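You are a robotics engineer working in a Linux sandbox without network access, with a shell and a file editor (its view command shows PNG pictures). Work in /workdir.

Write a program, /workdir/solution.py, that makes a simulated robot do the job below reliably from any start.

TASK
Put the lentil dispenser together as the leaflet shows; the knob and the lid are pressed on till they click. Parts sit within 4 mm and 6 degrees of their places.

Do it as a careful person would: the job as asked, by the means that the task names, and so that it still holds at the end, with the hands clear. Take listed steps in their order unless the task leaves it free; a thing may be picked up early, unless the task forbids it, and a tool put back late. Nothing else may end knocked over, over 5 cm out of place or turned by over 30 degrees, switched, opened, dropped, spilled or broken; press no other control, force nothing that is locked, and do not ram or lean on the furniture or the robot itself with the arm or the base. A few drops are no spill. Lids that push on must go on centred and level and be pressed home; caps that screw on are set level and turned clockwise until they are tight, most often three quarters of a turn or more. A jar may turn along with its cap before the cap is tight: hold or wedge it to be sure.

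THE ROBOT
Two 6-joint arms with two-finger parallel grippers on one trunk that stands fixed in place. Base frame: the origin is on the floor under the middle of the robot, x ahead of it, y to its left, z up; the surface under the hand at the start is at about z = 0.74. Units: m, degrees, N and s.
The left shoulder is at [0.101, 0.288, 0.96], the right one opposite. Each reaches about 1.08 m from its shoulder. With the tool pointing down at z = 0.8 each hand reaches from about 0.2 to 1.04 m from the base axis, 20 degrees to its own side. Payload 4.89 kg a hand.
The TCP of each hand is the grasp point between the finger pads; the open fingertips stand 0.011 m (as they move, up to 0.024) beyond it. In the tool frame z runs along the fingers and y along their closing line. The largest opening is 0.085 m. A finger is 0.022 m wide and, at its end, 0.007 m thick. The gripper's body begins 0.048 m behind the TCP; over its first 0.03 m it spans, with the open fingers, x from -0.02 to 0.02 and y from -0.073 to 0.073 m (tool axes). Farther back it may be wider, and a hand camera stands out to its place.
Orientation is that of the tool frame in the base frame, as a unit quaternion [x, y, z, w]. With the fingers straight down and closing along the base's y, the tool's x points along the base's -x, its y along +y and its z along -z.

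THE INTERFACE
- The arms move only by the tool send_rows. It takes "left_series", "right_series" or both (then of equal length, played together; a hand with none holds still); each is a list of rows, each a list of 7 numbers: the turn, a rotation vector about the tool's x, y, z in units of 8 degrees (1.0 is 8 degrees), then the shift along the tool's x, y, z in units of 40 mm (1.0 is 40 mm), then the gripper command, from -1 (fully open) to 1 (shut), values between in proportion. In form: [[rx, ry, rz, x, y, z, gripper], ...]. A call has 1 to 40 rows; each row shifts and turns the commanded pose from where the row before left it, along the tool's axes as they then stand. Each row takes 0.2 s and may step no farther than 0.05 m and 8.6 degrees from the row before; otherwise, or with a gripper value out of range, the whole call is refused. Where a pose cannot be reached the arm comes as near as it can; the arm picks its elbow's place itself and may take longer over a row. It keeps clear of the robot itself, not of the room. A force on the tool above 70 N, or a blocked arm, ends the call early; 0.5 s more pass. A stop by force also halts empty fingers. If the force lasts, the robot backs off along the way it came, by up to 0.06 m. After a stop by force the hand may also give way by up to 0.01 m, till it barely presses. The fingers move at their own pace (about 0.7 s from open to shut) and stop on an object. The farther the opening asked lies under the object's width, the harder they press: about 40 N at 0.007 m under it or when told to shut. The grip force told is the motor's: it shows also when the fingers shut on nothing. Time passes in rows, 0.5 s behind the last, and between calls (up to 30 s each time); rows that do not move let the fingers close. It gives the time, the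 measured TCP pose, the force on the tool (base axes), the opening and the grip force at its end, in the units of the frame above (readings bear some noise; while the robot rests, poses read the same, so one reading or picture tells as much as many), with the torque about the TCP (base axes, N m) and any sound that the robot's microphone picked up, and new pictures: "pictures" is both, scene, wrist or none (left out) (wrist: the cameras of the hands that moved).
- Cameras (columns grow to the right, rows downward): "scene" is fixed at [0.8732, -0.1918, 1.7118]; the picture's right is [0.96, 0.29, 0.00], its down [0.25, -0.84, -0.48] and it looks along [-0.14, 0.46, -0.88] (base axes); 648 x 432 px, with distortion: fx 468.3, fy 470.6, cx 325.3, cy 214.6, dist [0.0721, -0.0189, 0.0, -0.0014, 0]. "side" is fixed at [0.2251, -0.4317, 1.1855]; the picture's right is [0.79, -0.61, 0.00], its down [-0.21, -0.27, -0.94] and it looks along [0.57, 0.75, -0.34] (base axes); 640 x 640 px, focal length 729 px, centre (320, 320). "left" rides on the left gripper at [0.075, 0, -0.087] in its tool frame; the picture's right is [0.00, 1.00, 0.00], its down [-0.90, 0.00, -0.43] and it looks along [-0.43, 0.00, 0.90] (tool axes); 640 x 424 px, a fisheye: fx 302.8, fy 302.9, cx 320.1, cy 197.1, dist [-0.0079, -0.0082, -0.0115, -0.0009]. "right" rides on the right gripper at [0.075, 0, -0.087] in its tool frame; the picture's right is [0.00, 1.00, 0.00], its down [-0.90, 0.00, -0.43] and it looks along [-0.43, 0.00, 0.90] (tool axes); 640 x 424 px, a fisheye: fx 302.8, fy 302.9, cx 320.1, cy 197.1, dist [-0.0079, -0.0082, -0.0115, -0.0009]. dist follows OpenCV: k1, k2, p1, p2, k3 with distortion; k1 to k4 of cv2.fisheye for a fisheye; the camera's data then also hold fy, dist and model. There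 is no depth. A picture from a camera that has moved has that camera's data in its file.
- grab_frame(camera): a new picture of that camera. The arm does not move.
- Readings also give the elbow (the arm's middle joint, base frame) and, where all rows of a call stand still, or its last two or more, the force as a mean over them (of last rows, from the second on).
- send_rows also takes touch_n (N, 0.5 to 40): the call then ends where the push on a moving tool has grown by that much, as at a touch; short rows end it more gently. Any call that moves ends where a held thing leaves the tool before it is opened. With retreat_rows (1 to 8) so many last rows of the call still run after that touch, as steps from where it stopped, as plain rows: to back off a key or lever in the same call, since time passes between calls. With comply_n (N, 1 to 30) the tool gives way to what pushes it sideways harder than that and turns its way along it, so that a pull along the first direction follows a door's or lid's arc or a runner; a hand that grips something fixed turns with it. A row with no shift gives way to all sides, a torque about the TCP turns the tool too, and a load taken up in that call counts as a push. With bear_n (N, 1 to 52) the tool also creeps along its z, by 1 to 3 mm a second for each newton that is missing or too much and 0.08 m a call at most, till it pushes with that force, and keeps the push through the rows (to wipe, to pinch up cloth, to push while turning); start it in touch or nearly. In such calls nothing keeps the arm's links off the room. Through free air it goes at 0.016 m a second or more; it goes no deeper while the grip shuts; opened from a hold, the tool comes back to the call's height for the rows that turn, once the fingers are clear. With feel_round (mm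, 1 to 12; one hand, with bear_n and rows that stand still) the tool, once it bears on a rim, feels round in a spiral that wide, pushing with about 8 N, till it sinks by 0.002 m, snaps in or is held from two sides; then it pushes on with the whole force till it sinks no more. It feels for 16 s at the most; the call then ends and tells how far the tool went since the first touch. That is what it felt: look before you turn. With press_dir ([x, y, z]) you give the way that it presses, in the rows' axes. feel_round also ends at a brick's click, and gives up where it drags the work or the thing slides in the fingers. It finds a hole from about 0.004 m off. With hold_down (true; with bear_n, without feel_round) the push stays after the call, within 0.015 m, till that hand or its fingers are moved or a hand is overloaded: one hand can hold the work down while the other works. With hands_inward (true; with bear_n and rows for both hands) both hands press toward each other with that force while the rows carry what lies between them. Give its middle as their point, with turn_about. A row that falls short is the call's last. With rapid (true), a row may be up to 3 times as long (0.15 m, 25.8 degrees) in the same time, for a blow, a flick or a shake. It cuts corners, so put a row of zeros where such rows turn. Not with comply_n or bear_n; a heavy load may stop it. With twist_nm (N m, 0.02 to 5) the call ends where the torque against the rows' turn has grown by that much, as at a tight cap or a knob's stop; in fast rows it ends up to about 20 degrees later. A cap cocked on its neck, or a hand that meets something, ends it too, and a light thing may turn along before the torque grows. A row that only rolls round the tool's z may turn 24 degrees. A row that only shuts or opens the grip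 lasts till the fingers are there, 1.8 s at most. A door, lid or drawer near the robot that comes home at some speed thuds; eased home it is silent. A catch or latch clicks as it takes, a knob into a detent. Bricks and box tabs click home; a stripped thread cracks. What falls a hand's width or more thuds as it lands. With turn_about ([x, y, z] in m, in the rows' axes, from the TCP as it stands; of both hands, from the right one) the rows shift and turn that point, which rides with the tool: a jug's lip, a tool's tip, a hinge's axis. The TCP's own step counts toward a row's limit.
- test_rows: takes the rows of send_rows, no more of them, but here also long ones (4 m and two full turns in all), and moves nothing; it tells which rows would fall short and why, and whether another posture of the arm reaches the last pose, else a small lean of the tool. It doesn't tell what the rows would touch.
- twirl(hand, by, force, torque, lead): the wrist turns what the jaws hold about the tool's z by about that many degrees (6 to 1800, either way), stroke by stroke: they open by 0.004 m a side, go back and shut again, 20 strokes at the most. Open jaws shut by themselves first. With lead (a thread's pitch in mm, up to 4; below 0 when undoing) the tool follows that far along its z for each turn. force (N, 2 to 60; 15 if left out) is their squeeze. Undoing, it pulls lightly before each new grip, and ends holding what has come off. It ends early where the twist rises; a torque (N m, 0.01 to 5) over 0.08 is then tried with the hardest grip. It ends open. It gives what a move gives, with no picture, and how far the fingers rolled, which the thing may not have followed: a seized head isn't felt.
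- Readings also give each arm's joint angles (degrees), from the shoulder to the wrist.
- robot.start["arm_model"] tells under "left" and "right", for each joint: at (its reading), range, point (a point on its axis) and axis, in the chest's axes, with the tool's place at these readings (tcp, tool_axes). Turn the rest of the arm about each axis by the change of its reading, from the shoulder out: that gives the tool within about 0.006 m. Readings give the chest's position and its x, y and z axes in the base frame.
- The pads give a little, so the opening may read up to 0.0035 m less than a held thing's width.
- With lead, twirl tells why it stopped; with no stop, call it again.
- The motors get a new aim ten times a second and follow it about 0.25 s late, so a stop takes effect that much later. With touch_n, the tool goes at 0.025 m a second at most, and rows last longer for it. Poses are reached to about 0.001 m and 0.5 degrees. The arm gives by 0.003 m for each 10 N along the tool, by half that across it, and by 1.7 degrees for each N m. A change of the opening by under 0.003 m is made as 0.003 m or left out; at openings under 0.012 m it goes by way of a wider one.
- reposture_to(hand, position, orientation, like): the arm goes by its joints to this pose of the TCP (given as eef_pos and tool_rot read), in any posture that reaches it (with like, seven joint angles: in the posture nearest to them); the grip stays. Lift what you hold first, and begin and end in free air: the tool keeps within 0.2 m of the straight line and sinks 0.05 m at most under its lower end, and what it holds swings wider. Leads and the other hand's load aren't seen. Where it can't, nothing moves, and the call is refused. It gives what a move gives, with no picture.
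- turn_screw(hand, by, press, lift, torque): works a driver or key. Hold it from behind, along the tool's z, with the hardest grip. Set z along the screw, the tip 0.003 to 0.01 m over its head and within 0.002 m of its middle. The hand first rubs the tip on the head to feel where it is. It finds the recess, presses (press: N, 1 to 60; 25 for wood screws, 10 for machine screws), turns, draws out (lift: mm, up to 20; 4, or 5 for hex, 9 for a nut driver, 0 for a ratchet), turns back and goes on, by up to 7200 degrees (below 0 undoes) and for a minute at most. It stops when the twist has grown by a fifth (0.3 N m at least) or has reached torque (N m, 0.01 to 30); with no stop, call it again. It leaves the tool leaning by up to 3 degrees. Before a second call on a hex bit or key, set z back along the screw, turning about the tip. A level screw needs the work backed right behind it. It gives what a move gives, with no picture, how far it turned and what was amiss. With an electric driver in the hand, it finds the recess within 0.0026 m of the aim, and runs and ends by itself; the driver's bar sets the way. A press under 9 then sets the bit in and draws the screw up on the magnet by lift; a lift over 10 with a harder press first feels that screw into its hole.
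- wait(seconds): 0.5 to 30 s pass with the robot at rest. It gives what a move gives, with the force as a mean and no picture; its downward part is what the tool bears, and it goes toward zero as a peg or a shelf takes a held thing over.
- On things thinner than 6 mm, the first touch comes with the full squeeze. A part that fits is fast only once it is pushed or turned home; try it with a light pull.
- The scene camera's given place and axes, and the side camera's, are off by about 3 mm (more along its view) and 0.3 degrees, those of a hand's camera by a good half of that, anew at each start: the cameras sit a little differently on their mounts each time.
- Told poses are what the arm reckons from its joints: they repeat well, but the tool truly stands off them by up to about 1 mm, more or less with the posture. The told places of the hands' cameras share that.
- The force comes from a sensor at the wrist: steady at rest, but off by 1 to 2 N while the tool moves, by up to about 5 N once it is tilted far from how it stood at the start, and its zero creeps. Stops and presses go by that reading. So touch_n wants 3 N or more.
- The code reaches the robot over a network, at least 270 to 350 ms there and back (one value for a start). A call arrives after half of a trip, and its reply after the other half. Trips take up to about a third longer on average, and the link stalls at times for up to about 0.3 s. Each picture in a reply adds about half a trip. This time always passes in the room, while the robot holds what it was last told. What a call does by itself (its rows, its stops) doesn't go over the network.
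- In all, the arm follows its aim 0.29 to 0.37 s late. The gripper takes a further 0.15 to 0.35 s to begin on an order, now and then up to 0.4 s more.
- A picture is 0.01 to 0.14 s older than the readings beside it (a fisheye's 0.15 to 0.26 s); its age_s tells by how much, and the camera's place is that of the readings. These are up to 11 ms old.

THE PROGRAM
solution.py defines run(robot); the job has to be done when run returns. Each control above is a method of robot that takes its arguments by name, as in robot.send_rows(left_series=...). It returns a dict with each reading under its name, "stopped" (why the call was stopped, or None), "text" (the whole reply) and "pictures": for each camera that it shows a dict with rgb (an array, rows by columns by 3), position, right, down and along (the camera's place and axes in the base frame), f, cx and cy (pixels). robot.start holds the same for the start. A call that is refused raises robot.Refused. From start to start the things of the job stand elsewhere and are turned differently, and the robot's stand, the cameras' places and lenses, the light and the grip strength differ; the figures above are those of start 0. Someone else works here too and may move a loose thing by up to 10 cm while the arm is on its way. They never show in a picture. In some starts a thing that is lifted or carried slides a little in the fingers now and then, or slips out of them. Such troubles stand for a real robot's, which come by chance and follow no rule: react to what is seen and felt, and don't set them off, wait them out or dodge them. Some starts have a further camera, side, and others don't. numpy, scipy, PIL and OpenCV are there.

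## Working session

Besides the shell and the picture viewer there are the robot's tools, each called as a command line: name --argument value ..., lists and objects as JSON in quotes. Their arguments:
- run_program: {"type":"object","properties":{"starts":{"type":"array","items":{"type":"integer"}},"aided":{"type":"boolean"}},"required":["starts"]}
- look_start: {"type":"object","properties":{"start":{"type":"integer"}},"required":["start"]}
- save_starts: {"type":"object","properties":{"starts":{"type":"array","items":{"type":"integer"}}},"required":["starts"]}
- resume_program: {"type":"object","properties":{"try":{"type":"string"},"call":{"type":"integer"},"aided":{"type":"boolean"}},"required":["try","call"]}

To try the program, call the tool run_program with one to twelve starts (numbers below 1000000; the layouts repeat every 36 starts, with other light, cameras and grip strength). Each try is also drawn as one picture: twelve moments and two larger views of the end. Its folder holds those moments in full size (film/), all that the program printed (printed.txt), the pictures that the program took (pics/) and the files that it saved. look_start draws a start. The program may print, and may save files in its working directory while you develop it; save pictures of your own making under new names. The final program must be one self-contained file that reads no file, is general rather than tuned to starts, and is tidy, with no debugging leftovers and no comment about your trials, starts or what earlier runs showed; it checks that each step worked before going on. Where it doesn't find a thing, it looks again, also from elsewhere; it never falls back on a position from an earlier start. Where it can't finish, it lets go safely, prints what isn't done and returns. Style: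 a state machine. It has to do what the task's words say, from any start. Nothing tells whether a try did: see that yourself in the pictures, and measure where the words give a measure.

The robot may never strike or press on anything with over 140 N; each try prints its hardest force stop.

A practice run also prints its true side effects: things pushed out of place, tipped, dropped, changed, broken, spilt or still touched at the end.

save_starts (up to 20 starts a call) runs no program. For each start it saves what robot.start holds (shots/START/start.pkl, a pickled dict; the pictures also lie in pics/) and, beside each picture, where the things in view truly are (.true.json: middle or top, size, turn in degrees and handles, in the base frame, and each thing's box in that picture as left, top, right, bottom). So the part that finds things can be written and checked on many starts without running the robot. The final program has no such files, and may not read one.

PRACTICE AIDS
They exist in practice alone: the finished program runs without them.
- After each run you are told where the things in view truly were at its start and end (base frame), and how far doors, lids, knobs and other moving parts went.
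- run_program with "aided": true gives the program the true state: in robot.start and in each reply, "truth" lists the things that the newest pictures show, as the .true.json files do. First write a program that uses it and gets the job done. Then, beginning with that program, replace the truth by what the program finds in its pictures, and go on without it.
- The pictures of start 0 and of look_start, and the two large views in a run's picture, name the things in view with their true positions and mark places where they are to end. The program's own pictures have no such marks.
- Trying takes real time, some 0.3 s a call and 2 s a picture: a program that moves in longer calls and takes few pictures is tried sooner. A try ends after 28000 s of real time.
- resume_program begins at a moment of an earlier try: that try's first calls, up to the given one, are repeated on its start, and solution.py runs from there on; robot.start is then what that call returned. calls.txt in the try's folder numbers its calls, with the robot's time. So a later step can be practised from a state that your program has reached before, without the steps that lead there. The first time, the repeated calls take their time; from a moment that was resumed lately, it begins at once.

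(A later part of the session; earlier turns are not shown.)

View /workdir/tmp/scenes0.png

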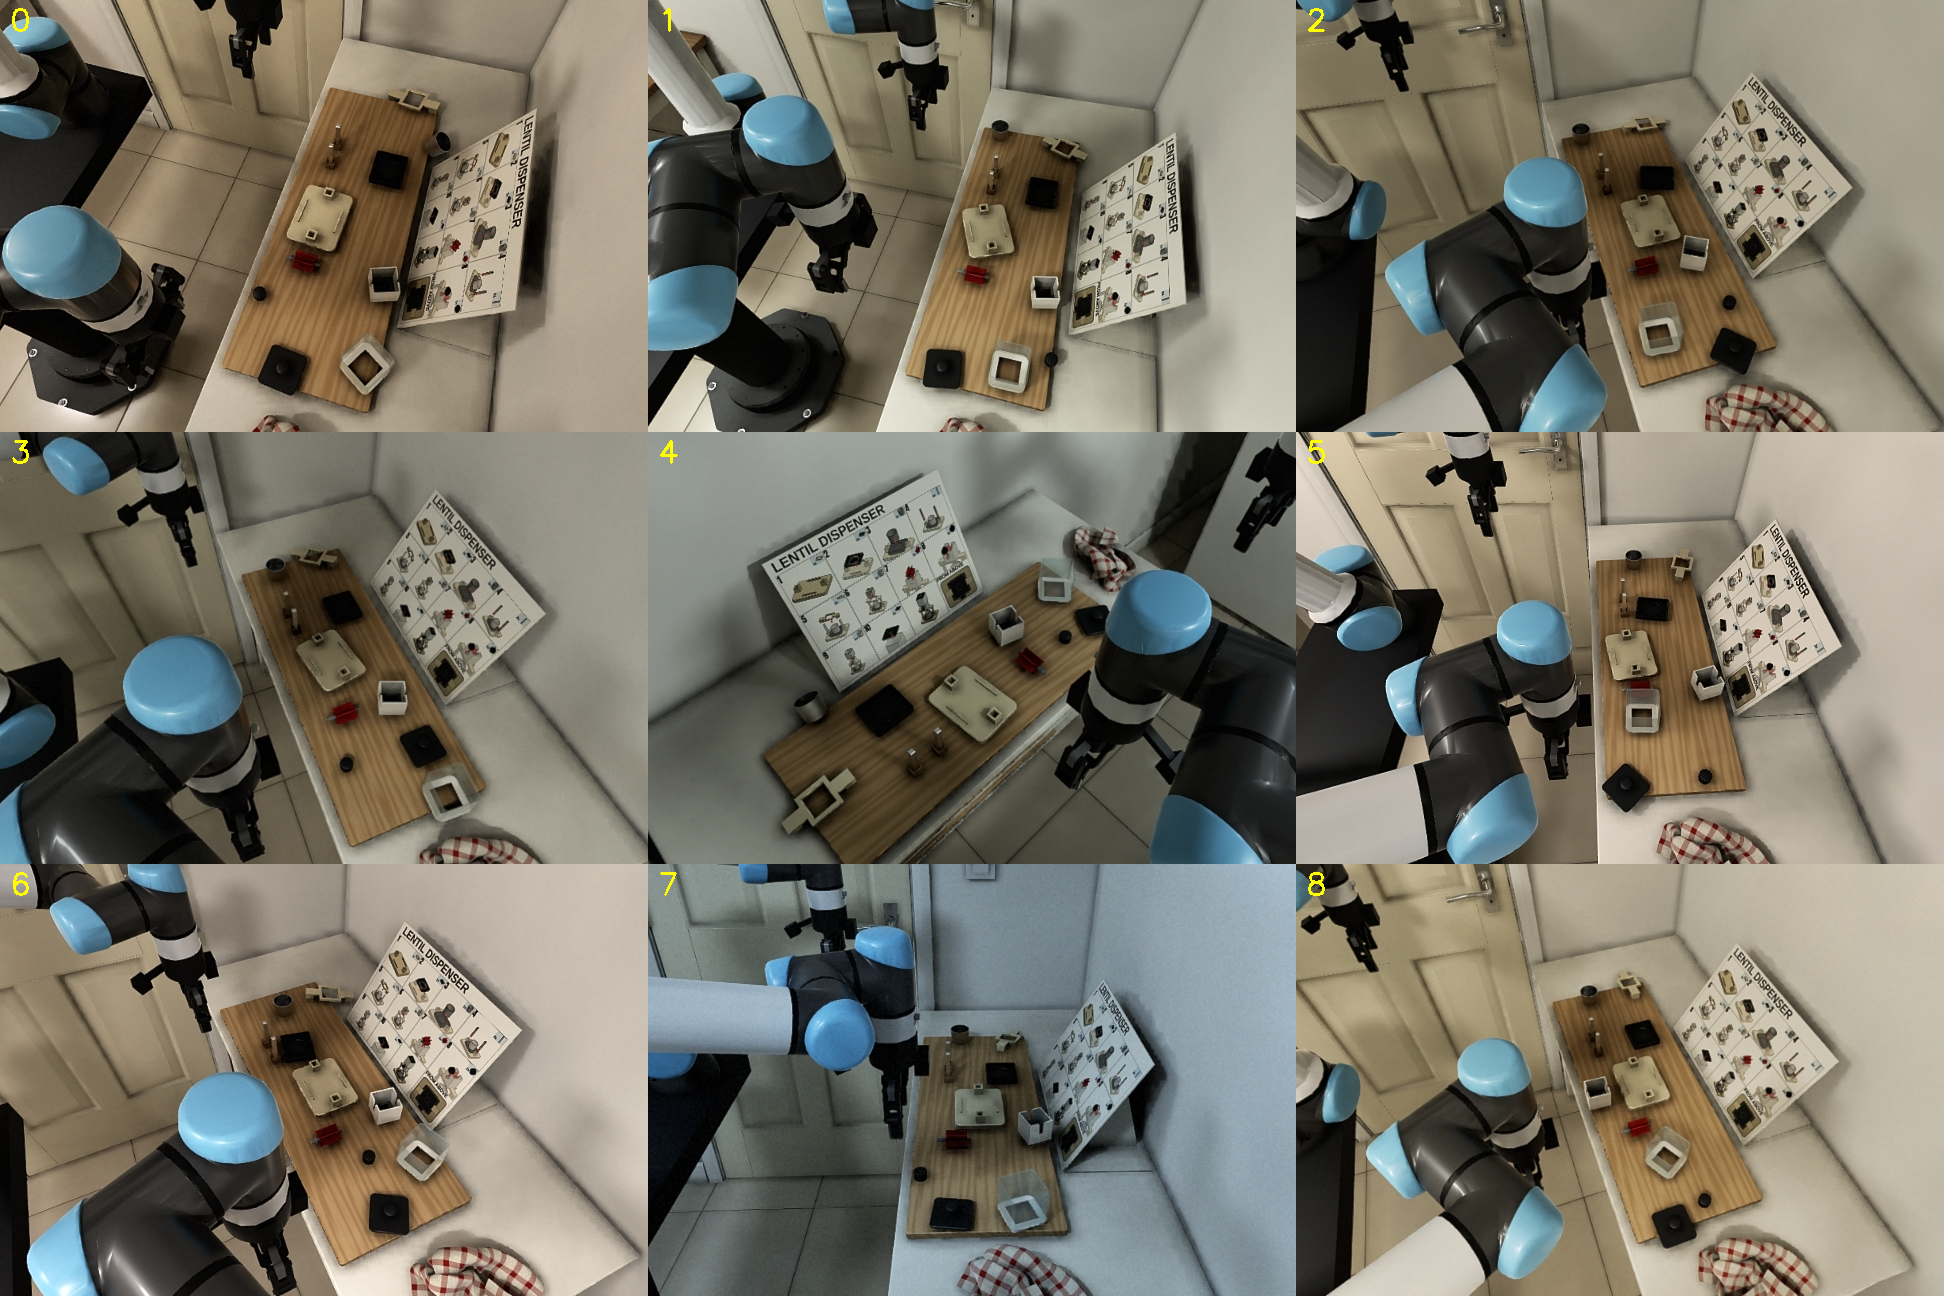

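```bash
cd /workdir; cat > tools_dump.py <<'E'
import json,pickle,glob,sys
import numpy as np
def truth(s):
    T={}
    for f in glob.glob(f'shots/{s}/pics/*.true.json'):
        for t in json.load(open(f))['things']:
            T[(t['name'],tuple(t['centre']))]=t
    return [t for k,t in sorted(T.items())]
if __name__=='__main__':
  names=set()
  for s in range(36):
    T=truth(s)
    px=[t for t in T if t['name']=='post'][0]['centre']
    out=f'{s:2d} px{px[0]:.3f},{px[1]:.3f} '
    for n,a in [('dispenser foot','F'),('spill tray','T'),('catch cup','C'),('bridge','B'),('wheel housing','H'),('paddle wheel','W'),('turning knob','K'),('canister','Cn'),('canister lid','L')]:
        t=[t for t in T if t['name']==n]
        if not t: out+=f'{a} none|'; continue
        t=t[0]
        out+=f"{a} {(t['centre'][0]-px[0]-0.075)*1000:4.0f},{(t['centre'][1]-px[1]+0.135)*1000:4.0f} {t['yaw']:4.0f}"+(f" t{t['tilt']}z{t['centre'][2]}" if t['tilt'] and a!='W' else '')+'|'
    print(out)
    names|={t['name'] for t in T}
  print(names)
E
python3 tools_dump.py
python3 -c "
import pickle,cv2,numpy as np
d=pickle.load(open('shots/4/start.pkl','rb'))
im=d['pictures']['scene']['rgb'][20:280,100:360,::-1]
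cv2.imwrite('tmp/a.png',cv2.resize(im,None,fx=4,fy=4,interpolation=cv2.INTER_CUBIC))
ims=[]
for s in range(12):
    d=pickle.load(open(f'shots/{s}/start.pkl','rb'))
    ims.append(cv2.resize(d['pictures']['side']['rgb'][:,:,::-1],(480,480)))
cv2.imwrite('tmp/b.png',np.vstack([np.hstack(ims[r*4:r*4+4]) for r in range(3)]))
"
```

```text
 0 px0.699,0.455 F  -56, -16   87|T   65, 160  -90|C  165, 262  113 t35z0.77|B   81, 394  -13 t8z0.759|H  120,-144  110|W  -61,-135  -90|K -126,-228  -94|Cn  124,-309   58|L  -29,-358  175|
 1 px0.699,0.455 F  -55,   1  113|T   65, 160  -90|C  -95, 354  118|B  106, 335  159|H  112,-150  103|W  -61,-135  -90|K  148,-287  110|Cn   64,-331   91|L  -72,-358   10|
 2 px0.749,0.455 F   -0,   0  -90|T   69, 141  -18|C  -92, 359  158|B  108, 371 -175 t8z0.759|H   58,-144   61|W  -61,-135  -90|K   92,-271  175|Cn  -83,-302  -96|L   53,-372  -46|
 3 px0.699,0.455 F  -28,  16  -80|T   65, 160  -90|C  -58, 343 -179|B   64, 367  -46 t8z0.759|H   52,-148   68|W  -61,-135  -90|K  -97,-241 -119|Cn   59,-375   -3|L   71,-262  -88|
 4 px0.749,0.455 F  -43,  20    5|T   65, 160  -90|C  166, 264    7 t34z0.77|B   -5, 355   88 t8z0.759|H   37,-155  -15|W  -61,-135  -90|K  -60,-245   74|Cn   52,-333 -137|L  -74,-335   61|
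 5 px0.699,0.455 F  -69, -19   97|T    8, 147  169|C  -29, 350  -54|B  126, 333   72|H  108,-139  105|W  -61,-135  -90|K   63,-358  -78|Cn  -58,-209   -5|L -108,-368 -139|
 6 px0.749,0.455 F   -0,   0  -90|T   -8, 150 -103|C   13, 298  -49|B  160, 304  -23 t8z0.759|H   90,-131   81|W  -61,-135  -90|K    2,-217  147|Cn   97,-269 -161|L  -22,-342  149|
 7 px0.699,0.455 F    0,   0  -90|T   65, 160  -90|C  -42, 351   68|B  100, 350 -114 t8z0.759|H  119,-114   21|W  -61,-135  -90|K -130,-235  168|Cn   67,-348 -161|L  -65,-345   -7|
 8 px0.799,0.455 F   -0,   0  -90|T   65, 160  -90|C  -38, 349  157|B  102, 382  -90 t8z0.759|H -124, -18  -92|W  -61,-135  -90|K   19,-351  -77|Cn  -23,-232  -59|L  -66,-379    0|
 9 px0.699,0.455 F    0,   0  -90|T  -10, 144  178|C    0, 380  124|B  144, 322  138 t8z0.759|H   75,-135  -90|W  -61,-135  -90|K  -99,-237  -84|Cn   55,-269    2|L  -93,-351  -90|
10 px0.699,0.455 F   65,  11  164|T   54, 155 -100|C  -60, 375   13|B   49, 328  -63|H   47,-109  -99|W  -61,-135  -90|K  -18,-227 -120|Cn  103,-337  124|L  -16,-347   28|
11 px0.699,0.455 F   70,  28  174|T    6, 158    6|C  -24, 255  -75|B   87, 382   36 t8z0.759|H   75,-135  -90|W  -61,-135  -90|K    3,-233 -116|Cn   54,-325 -134|L  -92,-230   41|
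12 px0.695,0.454 F   73,  42    0|T   65, 160  -90|C  -40, 315  148|B  123, 340   34 t8z0.759|H -132, -52  -71|W  -61,-135  -90|K   56,-249  147|Cn   66,-340  -53|L  -62,-346  -89|
13 px0.697,0.445 F   31,  24  178|T   65, 161  -90|C  -17, 373   20|B   79, 266 -173|H -122, -43   97|W  -60,-135  -90|K   87,-203   23|Cn   63,-322   90|L  -77,-376  155|
14 px0.699,0.455 F    0,   0  -90|T   92, 152   25|C -106, 267  -86|B  104, 371   91 t8z0.759|H   41,-166    8|W  -61,-135  -90|K  -34,-382  147|Cn   89,-316   59|L -128,-317   95|
15 px0.699,0.455 F   11,  26   -3|T   65, 160  -90|C  -44, 328  -40|B  119, 381 -156 t8z0.759|H  206,-340 -161 t90z0.768|W  -61,-135  -90|K  113,-242   88|Cn   27,-249   95|L  -78,-290  -73|
16 px0.697,0.421 F   46,  -9  -19|T   19, 158  108|C  -38, 332  -30|B   91, 330   86|H -120, -33 -176|W  -60,-135  -90|K -128,-207   91|Cn   98,-312  -66|L  -78,-284 -178|
17 px0.749,0.455 F   26,  21    2|T   65, 160  -90|C  -70, 306  150|B   92, 335  -13|H   39,-166 -144|W  -61,-135  -90|K -105,-446   39 t180z0.75|Cn  117,-299  -10|L   -8,-341  -80|
18 px0.699,0.455 F    8,  17 -157|T   65, 160  -90|C  -56, 291  -49|B  103, 324   52|H   44,-130   82|W  -61,-135  -90|K    1,-247   88|Cn   88,-299  123|L -104,-301   22|
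19 px0.699,0.455 F  -61,  12 -175|T   44, 157  -60|C  -60, 294  100|B   80, 362 -116 t8z0.759|H   75,-135  -90|W  -61,-135  -90|K  -44,-216 -135|Cn -102,-350  162|L   24,-349   78|
20 px0.699,0.455 F   41, -13   12|T   19, 151   84|C  -79, 355  135|B   27, 300   68|H   75,-135  -90|W  -61,-135  -90|K  -45,-414  -17|Cn   53,-252    6|L  -99,-246  -17|
21 px0.698,0.543 F    1,   1  -90|T   65, 161  -90|C  -89, 278  -36|B   30, 343   86 t8z0.759|H   48,-129  138|W  -59,-135  -90|K -110,-292   14|Cn   93,-282   85|L  -76,-369   87|
22 px0.699,0.455 F  -12, -24   -4|T   78, 135   28|C -102, 309 -120|B   86, 325 -128|H   75,-193   34|W  -61,-135  -90|K  -24,-204  -55|Cn   61,-327  117|L  -66,-373 -137|
23 px0.699,0.455 F   27,   7  119|T   65, 160  -90|C  -70, 265  -90|B   51, 362  -25|H   91,-154   57|W  -61,-135  -90|K  -36,-209  -78|Cn   73,-342 -148|L  -85,-293  163|
24 px0.699,0.455 F  -74,  -1  124|T   76, 117  100|C  -11, 280   19|B  102, 335 -118|H   97,-172  -43|W  -61,-135  -90|K  -85,-408 -162|Cn  131,-320 -112|L  -21,-310   56|
25 px0.744,0.447 F   55,  21 -174|T   65, 159  -90|C  -95, 277   93|B   17, 374 -170|H   75,-136  -90|W  -61,-135  -90|K  -69,-243   89|Cn   59,-273  100|L -119,-367   51|
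26 px0.699,0.455 F    0,   0  -90|T   65, 160  -90|C  -17, 369 -109|B   39, 273 -178|H -113, -14 -173|W  -61,-135  -90|K  -28,-231 -160|Cn  128,-315  -93|L -102,-394  -89 t25z0.766|
27 px0.699,0.455 F    0,   0  -90|T  103, 152 -104|C  -84, 352  167|B   14, 355  103 t8z0.759|H  117,-125   12|W  -61,-135  -90|K  -93,-205   46|Cn   81,-342  167|L -108,-377  -65|
28 px0.749,0.505 F   47,  13 -104|T   65, 160  -90|C  -62, 353 -120|B   85, 326  158|H   44,-150  120|W  -61,-135  -90|K  107,-320  108|Cn -112,-233  156|L   10,-363  -24|
29 px0.699,0.455 F  -80,  35  -98|T   55, 127    1|C  -85, 302 -100|B   33, 355   89 t8z0.759|H   23,-194   89|W  -61,-135  -90|K  133,-243  -74|Cn -111,-375   29|L   43,-369  110|
30 px0.699,0.455 F   20,  30 -173|T   65, 160  -90|C  -25, 297   79|B   65, 300  -90|H  113,-103   70|W  -61,-135  -90|K  -31,-231 -118|Cn   75,-245  -90|L   30,-337  176|
31 px0.699,0.505 F  -54,   7 -154|T   65, 160  -90|C   77, 342   54|B  -79, 350  177|H   49,-148  134|W  -61,-135  -90|K  -70,-246 -165|Cn  103,-315   67|L  -73,-358   66|
32 px0.699,0.455 F   60,   4  144|T   65, 160  -90|C   -8, 325  -74|B  151, 339 -150 t8z0.759|H -122,  34  137|W  -61,-135  -90|K  -25,-233  -63|Cn   57,-323   41|L -100,-323  157|
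33 px0.699,0.455 F  -32,  27 -167|T   65, 160  -90|C -101, 339    3|B   55, 329 -161|H   89,-193  153|W  -61,-135  -90|K   65,-331 -175|Cn  -77,-378 -100|L  -69,-242  111|
34 px0.699,0.455 F   41,  12    0|T   65, 147 -150|C -123, 341 -168|B   33, 338   59|H  120,-139   79|W  -61,-135  -90|K  -71,-239  152|Cn   57,-309  -25|L -111,-378   49|
35 px0.798,0.466 F  -50,  -4   94|T   86,  57 -174|C -105, 264  -27|B  125, 363  138|H   37,-124 -179|W  -60,-135  -90|K  -92,-227   30|Cn -108,-361  109|L   66,-362  140|
{'dispenser board', 'bridge', 'door', 'post', 'wheel housing', 'paddle wheel', 'checked napkin', 'door lever', 'turning knob', 'catch cup', 'dispenser foot', 'spill tray', 'canister', 'canister lid'}
```

View /workdir/tmp/b.png

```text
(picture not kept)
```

```bash
cd /workdir; mkdir -p dev; cat > dev/lib0.py <<'E'
import numpy as np, cv2, pickle, time
from scipy.spatial.transform import Rotation as Rot

DOWN = np.array([[-1.,0,0],[0,1,0],[0,0,-1]])
def Rz(a): return Rot.from_euler('z',a,degrees=True).as_matrix()
def Ry(a): return Rot.from_euler('y',a,degrees=True).as_matrix()
def Rx(a): return Rot.from_euler('x',a,degrees=True).as_matrix()
CAMP=np.array([0.075,0,-0.087])
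CAMR=np.array([[0,1,0],[-0.9021,0,-0.4314],[-0.4314,0,0.9021]]).T

class Bot:
    def __init__(s,robot):
        s.r=robot; s.last=robot.start; s.g={'left':-1.,'right':-1.}; s.n=0
    def pose(s,h):
        return np.array(s.last[h+'_eef_pos']),Rot.from_quat(s.last[h+'_tool_rot']).as_matrix()
    def rows(s,h,way,step=0.04,turn=8.,g=None):
        p,R=s.pose(h); rows=[]
        if g is not None: s.g[h]=g
        for p1,R1 in way:
            p1=np.array(p1,float)
            rv=Rot.from_matrix(R.T@R1).as_rotvec()
            n=max(1,int(np.ceil(max(np.linalg.norm(p1-p)/step,np.degrees(np.linalg.norm(rv))/turn))))
            d=(p1-p)/n
            for i in range(n):
                rows.append([*(np.degrees(rv)/n/8),*(R.T@d/0.04),s.g[h]])
                R=R@Rot.from_rotvec(rv/n).as_matrix()
            p=p1
        return [[float(v) for v in r] for r in rows]
    def go(s,h,p,R,**k): return s.path(h,[(p,R)],**k)
    def path(s,h,way,step=0.04,turn=8.,g=None,**k):
        rows=s.rows(h,way,step,turn,g)
        while rows:
            s.last=s.r.send_rows(**{h+'_series':rows[:40]},**k); rows=rows[40:]
            if s.last['stopped']: print('STOP',s.last['stopped']); break
        return s.last
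    def snap(s,cam,name):
        r=s.r.grab_frame(camera=cam)
        pic=r['pictures'][cam]
        pickle.dump(dict(pic=pic,read={k:v for k,v in s.last.items() if k!='pictures'},truth=r.get('truth')),open(name+'.pkl','wb'))
        return pic
def look_pose(target,dist,R,up=0.0):
    """TCP place so that the camera, at dist, has target `up` degrees above its axis."""
    C=R@CAMR
    d=C@np.array([0,-np.sin(np.radians(up)),np.cos(np.radians(up))])
    return np.array(target)-d*dist-R@CAMP
E
cat > dev/cam.py <<'E'
import numpy as np, cv2
def axes(c): return np.array([c['right'],c['down'],c['along']],float)
def project(c,P):
    q=(np.atleast_2d(P)-np.array(c['position']))@axes(c).T
    fy=c.get('fy',c['f'])
    if c.get('model')=='fisheye':
        r=np.hypot(q[:,0],q[:,1]); t=np.arctan2(r,q[:,2]); k=c['dist']
        td=t*(1+k[0]*t**2+k[1]*t**4+k[2]*t**6+k[3]*t**8); s=td/np.maximum(r,1e-12)
        x,y=q[:,0]*s,q[:,1]*s
    else:
        x,y=q[:,0]/q[:,2],q[:,1]/q[:,2]
        if 'dist' in c:
            k=c['dist']; r2=x*x+y*y; s=1+k[0]*r2+k[1]*r2**2+k[4]*r2**3
            x,y=x*s+2*k[2]*x*y+k[3]*(r2+2*x*x),y*s+k[2]*(r2+2*y*y)+2*k[3]*x*y
    return np.c_[c['f']*x+c['cx'],fy*y+c['cy']]
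def ray(c,uv):
    uv=np.atleast_2d(np.array(uv,float)); K=np.array([[c['f'],0,c['cx']],[0,c.get('fy',c['f']),c['cy']],[0,0,1]])
    if c.get('model')=='fisheye': n=cv2.fisheye.undistortPoints(uv[:,None],K,np.array(c['dist'],float))[:,0]
    else: n=cv2.undistortPoints(uv[:,None],K,np.array(c.get('dist',np.zeros(5)),float))[:,0]
    d=np.c_[n,np.ones(len(n))]@axes(c); return d/np.linalg.norm(d,axis=1,keepdims=True)
def tri(obs):
    A=np.zeros((3,3));b=np.zeros(3)
    for c,uv in obs:
        d=ray(c,uv)[0];M=np.eye(3)-np.outer(d,d);A+=M;b+=M@np.array(c['position'])
    return np.linalg.solve(A,b)
def onz(c,uv,z):
    d=ray(c,uv);p=np.array(c['position']);return p+d*((z-p[2])/d[:,2])[:,None]
def rectify(c,o,u,v,w,h,res,interp=cv2.INTER_CUBIC):
    a,b=np.meshgrid(np.arange(w)*res,np.arange(h)*res)
    P=np.array(o)+a.reshape(-1,1)*np.array(u)+b.reshape(-1,1)*np.array(v)
    m=project(c,P).reshape(h,w,2).astype(np.float32)
    return cv2.remap(c['rgb'],m[...,0],m[...,1],interp)
E
python3 -c "
import sys; sys.path.insert(0,'dev')
from cam import *; import pickle
d=pickle.load(open('shots/0/start.pkl','rb'))['pictures']
print(tri([(d['scene'],(516,310)),(d['side'],(590,200))]))
print(onz(d['scene'],[(400,327),(435,165)],0.742))
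print(onz(d['scene'],[(537,108),(516,310)],1.0))
print(onz(d['scene'],[(345,40),(528,75),(188,430),(490,430)],0.74))
"
```

```text
[1.08765883 0.10626312 1.00788858]
[[0.94514698 0.10975073 0.742     ]
 [0.94244278 0.53301454 0.742     ]]
[[1.08850195 0.52773579 1.        ]
 [1.0909115  0.10773449 1.        ]]
[[ 0.60826646  0.89616671  0.74      ]
 [ 1.13301416  0.90366581  0.74      ]
 [ 0.60580993 -0.18927813  0.74      ]
 [ 1.14458869 -0.02781508  0.74      ]]
```

```bash
cd /workdir; cat > dev/e1.py <<'E'
def run(robot):
    b=Bot(robot)
    T={}
    for t in robot.start['truth']: T.setdefault(t['name'],[]).append(t)
    print(type(robot.start['truth']), list(T))
    b.go('right',[0.5,-0.3,1.1],DOWN)
    R=Ry(-35)@DOWN
    b.go('left',[0.7,0.45,1.1],DOWN)
    k=0
    for f in (0.76,0.47,0.17):
        ys=(0.475,0.37,0.265,0.16)
        for y in (ys if f!=0.47 else ys[::-1]):
            tgt=np.array([0.944+0.144*f,y,0.742+0.263*f])
            b.go('left',look_pose(tgt,0.165,R,up=0),R)
            b.last=robot.wait(seconds=0.5)
            print(b.last['text'] if k==0 else b.last['left_eef_pos'])
            b.snap('left',f'leaf{k:02d}'); k+=1
E
cat dev/lib0.py dev/e1.py > solution.py
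```

```text
(no output)
```

run_program --starts '[26]' --aided true

```text
start 26: the program ran to its end; ended at 50 s after 38 calls; force stops 0; side effects: none; picture: runs/003_start26/film.png
truly, at the start (base frame, m): dispenser foot middle [0.774, 0.32, 0.772], turned -90.0 degrees; spill tray middle [0.839, 0.48, 0.762], turned -90.0 degrees; catch cup middle [0.757, 0.689, 0.777], turned -109.0 degrees; post middle [0.699, 0.455, 0.798], turned -90.0 degrees; post middle [0.699, 0.515, 0.798], turned -90.0 degrees; bridge middle [0.813, 0.593, 0.766], turned -178.0 degrees; wheel housing middle [0.661, 0.306, 0.787], turned -173.0 degrees; paddle wheel middle [0.713, 0.185, 0.775], turned -90.0 degrees; canister middle [0.902, 0.005, 0.794], turned -93.0 degrees; turning knob middle [0.746, 0.089, 0.766], turned -160.0 degrees; canister lid middle [0.672, -0.074, 0.766], turned -89.0 degrees; door middle [0.2, 0.972, 0.999], turned to 0.0 degrees (shut 0.0, open 100.0); door lever middle [0.489, 0.972, 1.021], turned to -0.0 degrees (shut 0.0, open 40.0)
truly, at the end (base frame, m): dispenser foot middle [0.774, 0.32, 0.772], turned -90.0 degrees; spill tray middle [0.839, 0.48, 0.762], turned -90.0 degrees; catch cup middle [0.757, 0.689, 0.777], turned -109.0 degrees; post middle [0.699, 0.455, 0.798], turned -90.0 degrees; post middle [0.699, 0.515, 0.798], turned -90.0 degrees; bridge middle [0.813, 0.593, 0.766], turned -178.0 degrees; wheel housing middle [0.661, 0.306, 0.787], turned -173.0 degrees; paddle wheel middle [0.713, 0.185, 0.775], turned -90.0 degrees; canister middle [0.902, 0.005, 0.794], turned -93.0 degrees; turning knob middle [0.746, 0.089, 0.766], turned -160.0 degrees; canister lid middle [0.672, -0.074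, 0.766], turned -89.0 degrees; dispenser leaflet middle [1.039, 0.32, 0.873], turned -90.0 degrees; dispenser board middle [0.774, 0.32, 0.758], turned -90.0 degrees; checked napkin middle [0.82, -0.192, 0.761], its own corners [[0.827, -0.147, 0.741], [0.717, -0.17, 0.742], [0.845, -0.2, 0.78], [0.909, -0.246, 0.741]], 27% lying open; jar leaflet middle [1.028, -0.007, 0.529], turned -90.0 degrees; spinner leaflet middle [0.821, -0.007, 0.529], turned -90.0 degrees
truly, parts that move: door turns from 0 (shut) to 100 (open) degrees: 0 at the start, 0 to 0 on the way, 0 at the end; door lever turns from 0 (shut) to 40 (open) degrees: -0 at the start, -0 to -0 on the way, -0 at the end
<class 'list'> ['dispenser foot', 'spill tray', 'catch cup', 'post', 'bridge', 'wheel housing', 'paddle wheel', 'canister', 'turning knob', 'canister lid', 'door', 'door lever']
t: 10.4
left_eef_pos: [1.0202, 0.4759, 0.9954]
left_tool_rot: [-0.001, 0.954, 0.002, 0.301]
left_contact_force: [-2.0, -2.2, 2.4]
left_mean force: [-1.93, -2.2, 2.36]
left_wrist_torque: [0.25, -0.02, 0.17]
left_finger_gap: 0.0853
left_grip_force: 0.1
left_joint angles: [-13.2, 54.1, 0.0, 46.5, 134.9, 82.8, -10.8]
left_elbow: [0.3969, 0.492, 1.2091]
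right_eef_pos: [0.5007, -0.3, 1.0995]
right_tool_rot: [0.001, 1.0, 0.0, 0.0]
right_contact_force: [-0.1, 0.6, -0.2]
right_mean force: [-0.02, 0.59, 0.09]
right_wrist_torque: [-0.07, -0.01, -0.01]
right_finger_gap: 0.0853
right_grip_force: 0.2
right_joint angles: [-1.8, -7.2, 0.0, 103.1, 95.9, 90.0, -1.8]
right_elbow: [0.0071, -0.4111, 1.3819]
chest position: [0.0, 0.0001, 0.9599]
chest axes: [[1.0, 0.0, 0.0], [0.0, 1.0, 0.0], [0.0, 0.0, 1.0]]
[1.0218, 0.3702, 0.9948]
[1.0205, 0.2653, 0.9951]
[1.0214, 0.1597, 0.9938]
[0.9793, 0.16, 0.919]
[0.98, 0.2651, 0.9188]
[0.9789, 0.3703, 0.918]
[0.9793, 0.4755, 0.9185]
[0.9357, 0.4743, 0.8391]
[0.9368, 0.3693, 0.8393]
[0.9362, 0.2652, 0.8394]
[0.9369, 0.1596, 0.8394]
```

```bash
cd /workdir; ls runs/003_start26 runs/003_start26/pics | head -60; head -8 runs/003_start26/calls.txt | cut -c1-300; python3 -c "
import sys; sys.path.insert(0,'dev')
from cam import *; import pickle
ims=[]
for k in range(12):
    d=pickle.load(open(f'runs/003_start26/leaf{k:02d}.pkl','rb'))
    r=k//4; j=k%4 if r!=1 else 3-k%4
    f=(0.76,0.47,0.17)[r]; y=(0.475,0.37,0.265,0.16)[j]
    t=np.array([0.944+0.144*f,y,0.742+0.263*f]); u=np.array([0,-1,0]); v=-np.array([0.144,0,0.263])/0.3
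    im=rectify(d['pic'],t-u*0.06-v*0.055,u,v,600,550,0.0002)
    ims.append((r,j,im))
    if k==0: print([t for t in d['truth'] if 'leaflet' in t['name']])
ims.sort(key=lambda a:a[:2])
for r in range(3):
  cv2.imwrite(f'tmp/leaf{r}.png',np.vstack([np.hstack([ims[r*4+q*2+j][2] for j in range(2)]) for q in range(2)])[:,:,::-1])
"
```

```text
runs/003_start26:
calls.txt
film
film.png
leaf00.pkl
leaf01.pkl
leaf02.pkl
leaf03.pkl
leaf04.pkl
leaf05.pkl
leaf06.pkl
leaf07.pkl
leaf08.pkl
leaf09.pkl
leaf10.pkl
leaf11.pkl
pics
printed.txt
solution.py

runs/003_start26/pics:
000_left.json
000_left.png
000_right.json
000_right.png
000_scene.json
000_scene.png
000_side.json
000_side.png
006_left.json
006_left.png
010_left.json
010_left.png
013_left.json
013_left.png
017_left.json
017_left.png
021_left.json
021_left.png
024_left.json
024_left.png
028_left.json
028_left.png
032_left.json
032_left.png
035_left.json
035_left.png
039_left.json
039_left.png
043_left.json
043_left.png
046_left.json
046_left.png
1 2.6 s send_rows
2 6.3 s send_rows
3 9.0 s send_rows
4 10.4 s wait
5 10.7 s grab_frame
6 12.6 s send_rows
7 14.0 s wait
8 14.3 s grab_frame
[{'name': 'dispenser leaflet', 'centre': [1.039, 0.32, 0.873], 'size': [0.42, 0.193, 0.265], 'yaw': -90.0, 'tilt': 0, 'foot_top_z': [0.74, 1.005]}]
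```

View /workdir/tmp/leaf0.png

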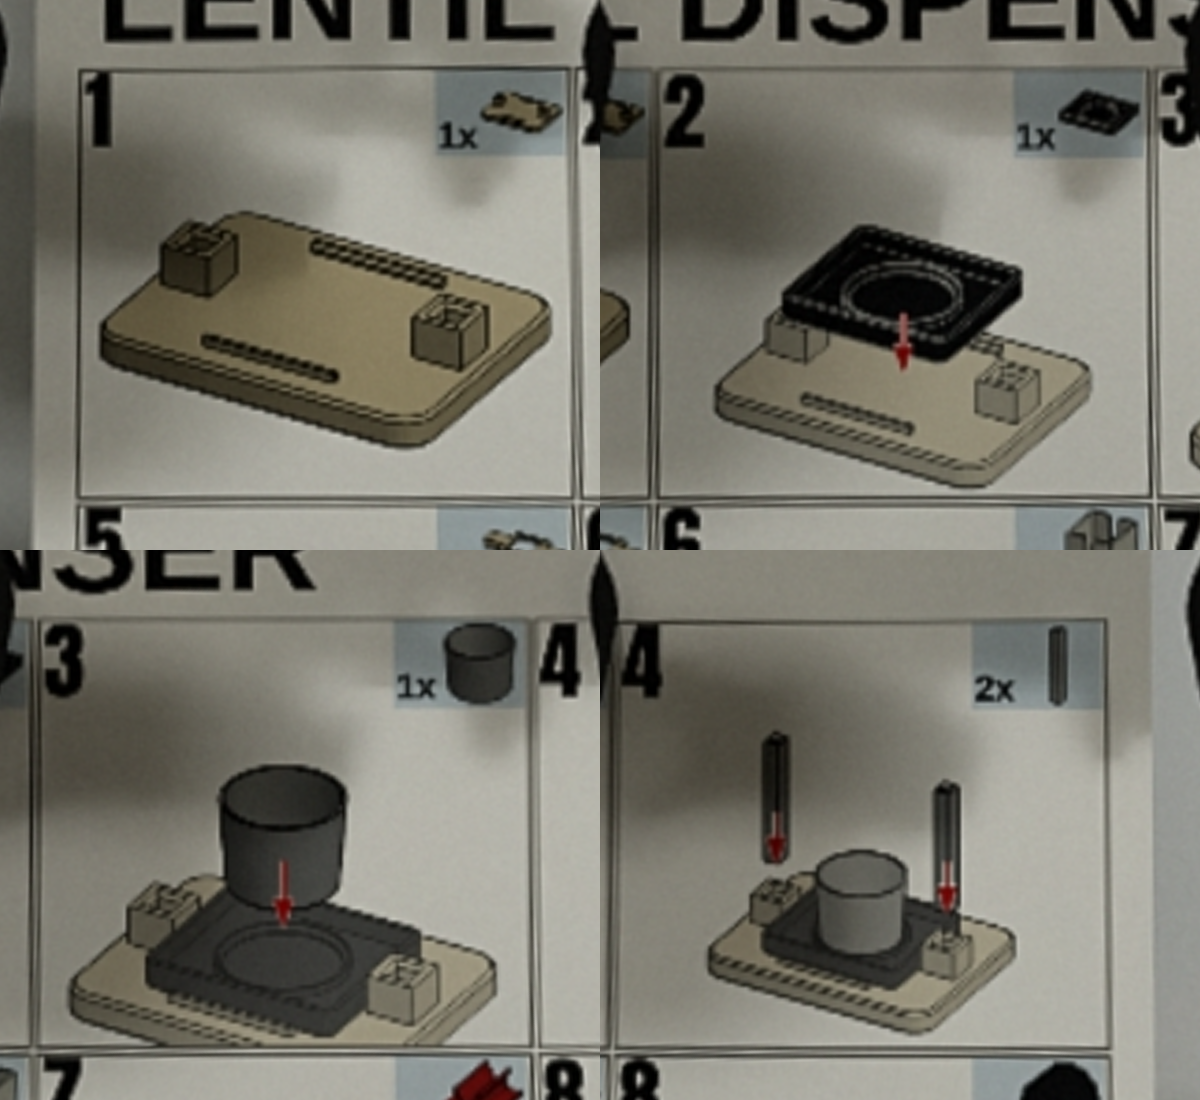

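View /workdir/tmp/leaf1.png

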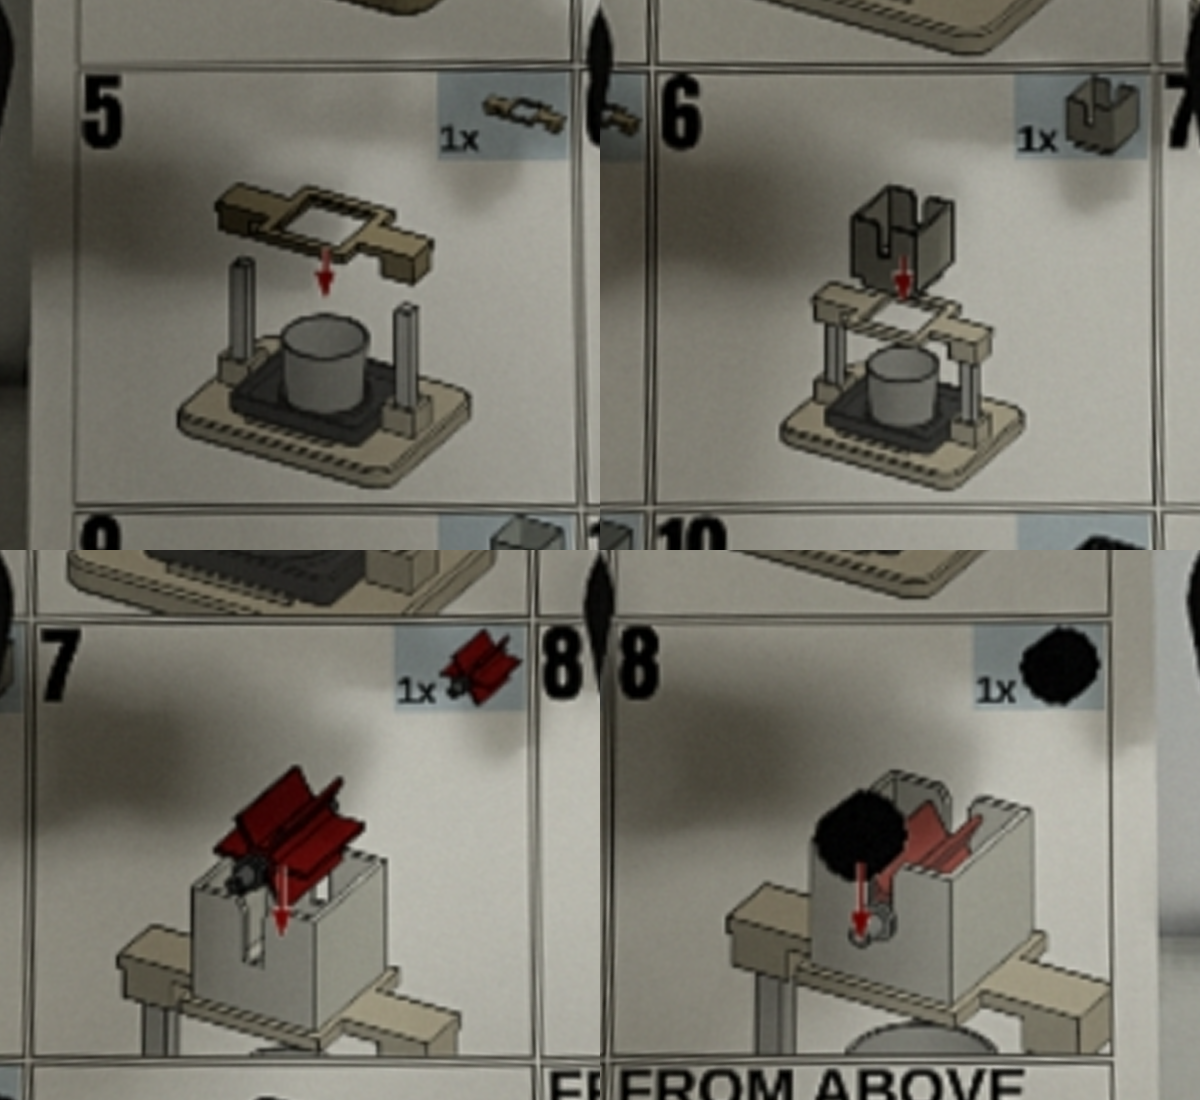

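View /workdir/tmp/leaf2.png

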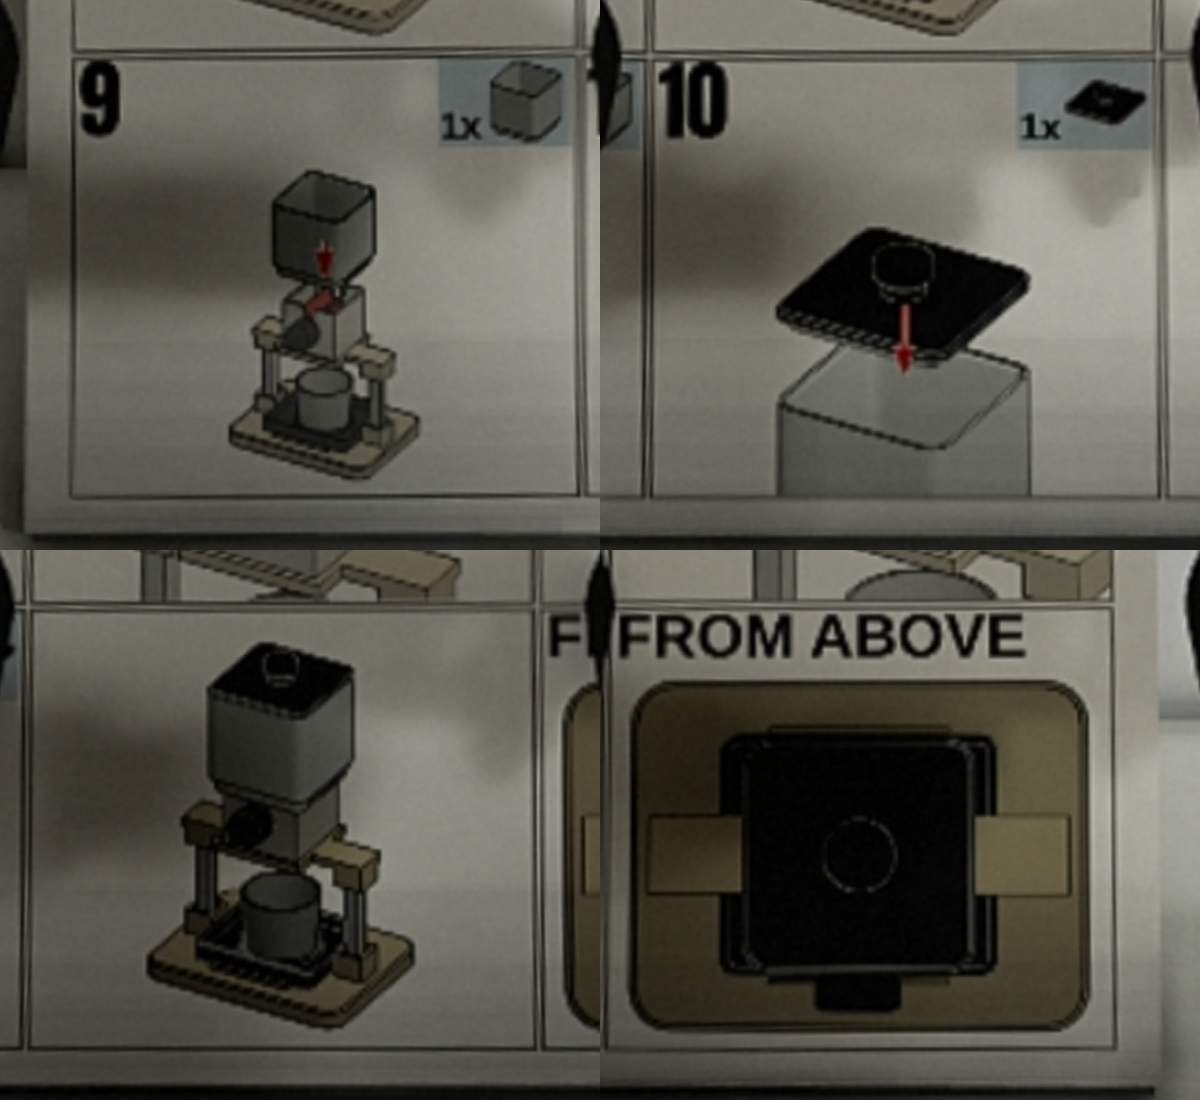

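```bash
cd /workdir
cat > dev/e2.py <<'E'
def run(robot):
    b=Bot(robot)
    T={}
    for t in robot.start['truth']: T.setdefault(t['name'],[]).append(t)
    def survey(h,name,c,views):
        for k,(yaw,tilt,dist,up) in enumerate(views):
            R=Rz(yaw)@Ry(-tilt)@DOWN
            p=look_pose(c,dist,R,up=up)
            p0,R0=b.pose(h)
            hi=max(p[2],p0[2],0.90)
            b.path(h,[([p0[0],p0[1],hi],R0),([p[0],p[1],hi],R),(p,R)],step=0.03)
            b.last=robot.wait(seconds=0.5)
            print(name,k,np.round(p,3),b.last[h+'_eef_pos'])
            b.snap(h,f'{name}_{k}')
    b.go('right',[0.5,-0.3,1.1],DOWN)
    c=lambda n:np.array(T[n][0]['centre'])
    V=lambda d:[(0,-20,d+0.02,0),(0,25,d,0),(70,20,d,0),(-70,20,d,0)]
    survey('left','cup',c('catch cup'),V(0.16))
    survey('left','bridge',c('bridge'),V(0.17))
    survey('left','post',c('post')+[0,0.03,0],V(0.19))
    survey('left','tray',c('spill tray'),[(0,-20,0.17,0),(0,0,0.15,0),(70,10,0.17,0),(-70,10,0.17,0)])
    survey('left','foot',c('dispenser foot'),V(0.19))
    b.go('left',[0.6,0.5,1.1],DOWN)
    survey('right','housing',c('wheel housing'),V(0.17))
    survey('right','wheel',c('paddle wheel'),V(0.15)+[(90,35,0.14,0)])
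    survey('right','knob',c('turning knob'),V(0.15))
    survey('right','can',c('canister'),V(0.19))
    survey('right','lid',c('canister lid'),V(0.16))
E
cat dev/lib0.py dev/e2.py > solution.py
```

```text
(no output)
```

run_program --starts '[9]' --aided true

```text
start 9: the program ran to its end; ended at 252 s after 125 calls; force stops 0; side effects: none; picture: runs/004_start9/film.png
truly, at the start (base frame, m): dispenser foot middle [0.774, 0.32, 0.772], turned -90.0 degrees; spill tray middle [0.764, 0.464, 0.762], turned 178.0 degrees; catch cup middle [0.774, 0.7, 0.777], turned 124.0 degrees; post middle [0.699, 0.455, 0.798], turned -90.0 degrees; post middle [0.699, 0.515, 0.798], turned -90.0 degrees; bridge middle [0.918, 0.642, 0.759], turned 138.0 degrees; wheel housing middle [0.849, 0.185, 0.787], turned -90.0 degrees; paddle wheel middle [0.713, 0.185, 0.775], turned -90.0 degrees; canister middle [0.829, 0.051, 0.794], turned 2.0 degrees; turning knob middle [0.675, 0.083, 0.766], turned -84.0 degrees; canister lid middle [0.681, -0.031, 0.769], turned -90.0 degrees; checked napkin middle [0.82, -0.192, 0.761], its own corners [[0.827, -0.147, 0.741], [0.717, -0.17, 0.742], [0.845, -0.2, 0.78], [0.909, -0.246, 0.741]], 27% lying open
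truly, at the end (base frame, m): dispenser foot middle [0.774, 0.32, 0.772], turned -90.0 degrees; spill tray middle [0.764, 0.464, 0.762], turned 178.0 degrees; catch cup middle [0.774, 0.7, 0.777], turned 124.0 degrees; post middle [0.699, 0.455, 0.798], turned -90.0 degrees; post middle [0.699, 0.515, 0.798], turned -90.0 degrees; bridge middle [0.918, 0.642, 0.759], turned 138.0 degrees; wheel housing middle [0.849, 0.185, 0.787], turned -90.0 degrees; paddle wheel middle [0.713, 0.185, 0.775], turned -90.0 degrees; canister middle [0.829, 0.051, 0.794], turned 2.0 degrees; turning knob middle [0.675, 0.083, 0.766], turned -84.0 degrees; canister lid middle [0.681, -0.031, 0.769], turned -90.0 degrees; checked napkin middle [0.82, -0.192, 0.761], its own corners [[0.827, -0.147, 0.741], [0.717, -0.17, 0.742], [0.845, -0.2, 0.78], [0.909, -0.246, 0.741]], 27% lying open; dispenser board middle [0.774, 0.32, 0.758], turned -90.0 degrees
truly, parts that move: door lever turns from 0 (shut) to 40 (open) degrees: -0 at the start, -0 to -0 on the way, -0 at the end
cup 0 [0.797 0.7   0.849] [0.7722, 0.6826, 1.0784]
cup 1 [0.755 0.7   0.831] [0.756, 0.6995, 0.8314]
cup 2 [0.769 0.687 0.833] [0.7692, 0.6865, 0.8334]
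cup 3 [0.769 0.713 0.833] [0.7691, 0.7136, 0.8332]
bridge 0 [0.94  0.642 0.841] [0.8859, 0.6632, 0.8995]
bridge 1 [0.891 0.642 0.82 ] [0.8925, 0.642, 0.8201]
bridge 2 [0.911 0.622 0.822] [0.9102, 0.6223, 0.8219]
bridge 3 [0.911 0.662 0.822] [0.9113, 0.6616, 0.8216]
post 0 [0.719 0.485 0.9  ] [0.7188, 0.4849, 0.8985]
post 1 [0.657 0.485 0.872] [0.6568, 0.4849, 0.8713]
post 2 [0.687 0.452 0.875] [0.6871, 0.4516, 0.8754]
post 3 [0.687 0.518 0.875] [0.6866, 0.5189, 0.8748]
tray 0 [0.788 0.464 0.824] [0.7886, 0.463, 0.8238]
tray 1 [0.774 0.464 0.81 ] [0.7739, 0.4639, 0.8099]
tray 2 [0.761 0.455 0.828] [0.761, 0.4547, 0.8278]
tray 3 [0.761 0.473 0.828] [0.7603, 0.4729, 0.8274]
foot 0 [0.794 0.32  0.874] [0.7948, 0.3207, 0.8733]
foot 1 [0.732 0.32  0.846] [0.7315, 0.3201, 0.8456]
foot 2 [0.762 0.287 0.849] [0.7622, 0.2868, 0.8481]
foot 3 [0.762 0.353 0.849] [0.762, 0.3532, 0.8497]
housing 0 [0.871 0.185 0.869] [0.7248, -0.0087, 1.0999]
housing 1 [0.822 0.185 0.848] [0.7392, 0.0223, 1.0989]
housing 2 [0.842 0.165 0.85 ] [0.7478, 0.036, 1.0982]
housing 3 [0.842 0.205 0.85 ] [0.7489, 0.0397, 1.0972]
wheel 0 [0.737 0.185 0.837] [0.7477, 0.0411, 1.097]
wheel 1 [0.702 0.185 0.823] [0.7022, 0.1862, 0.8237]
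wheel 2 [0.711 0.179 0.824] [0.7107, 0.1784, 0.8236]
wheel 3 [0.711 0.191 0.824] [0.7097, 0.1894, 0.9]
wheel 4 [0.713 0.174 0.816] [0.713, 0.1741, 0.8156]
knob 0 [0.699 0.083 0.828] [0.6994, 0.0832, 0.8282]
knob 1 [0.664 0.083 0.814] [0.6637, 0.0831, 0.8141]
knob 2 [0.673 0.077 0.815] [0.6725, 0.0761, 0.815]
knob 3 [0.673 0.089 0.815] [0.6728, 0.0895, 0.815]
can 0 [0.849 0.051 0.896] [0.7818, 0.0655, 0.9002]
can 1 [0.787 0.051 0.868] [0.7872, 0.051, 0.8674]
can 2 [0.817 0.018 0.871] [0.817, 0.0178, 0.8711]
can 3 [0.817 0.084 0.871] [0.8149, 0.078, 0.8995]
lid 0 [ 0.704 -0.031  0.841] [0.7044, -0.0313, 0.8415]
lid 1 [ 0.662 -0.031  0.823] [0.6616, -0.0309, 0.8236]
lid 2 [ 0.676 -0.044  0.825] [0.6765, -0.0447, 0.8245]
lid 3 [ 0.676 -0.018  0.825] [0.6771, -0.0173, 0.8252]
```

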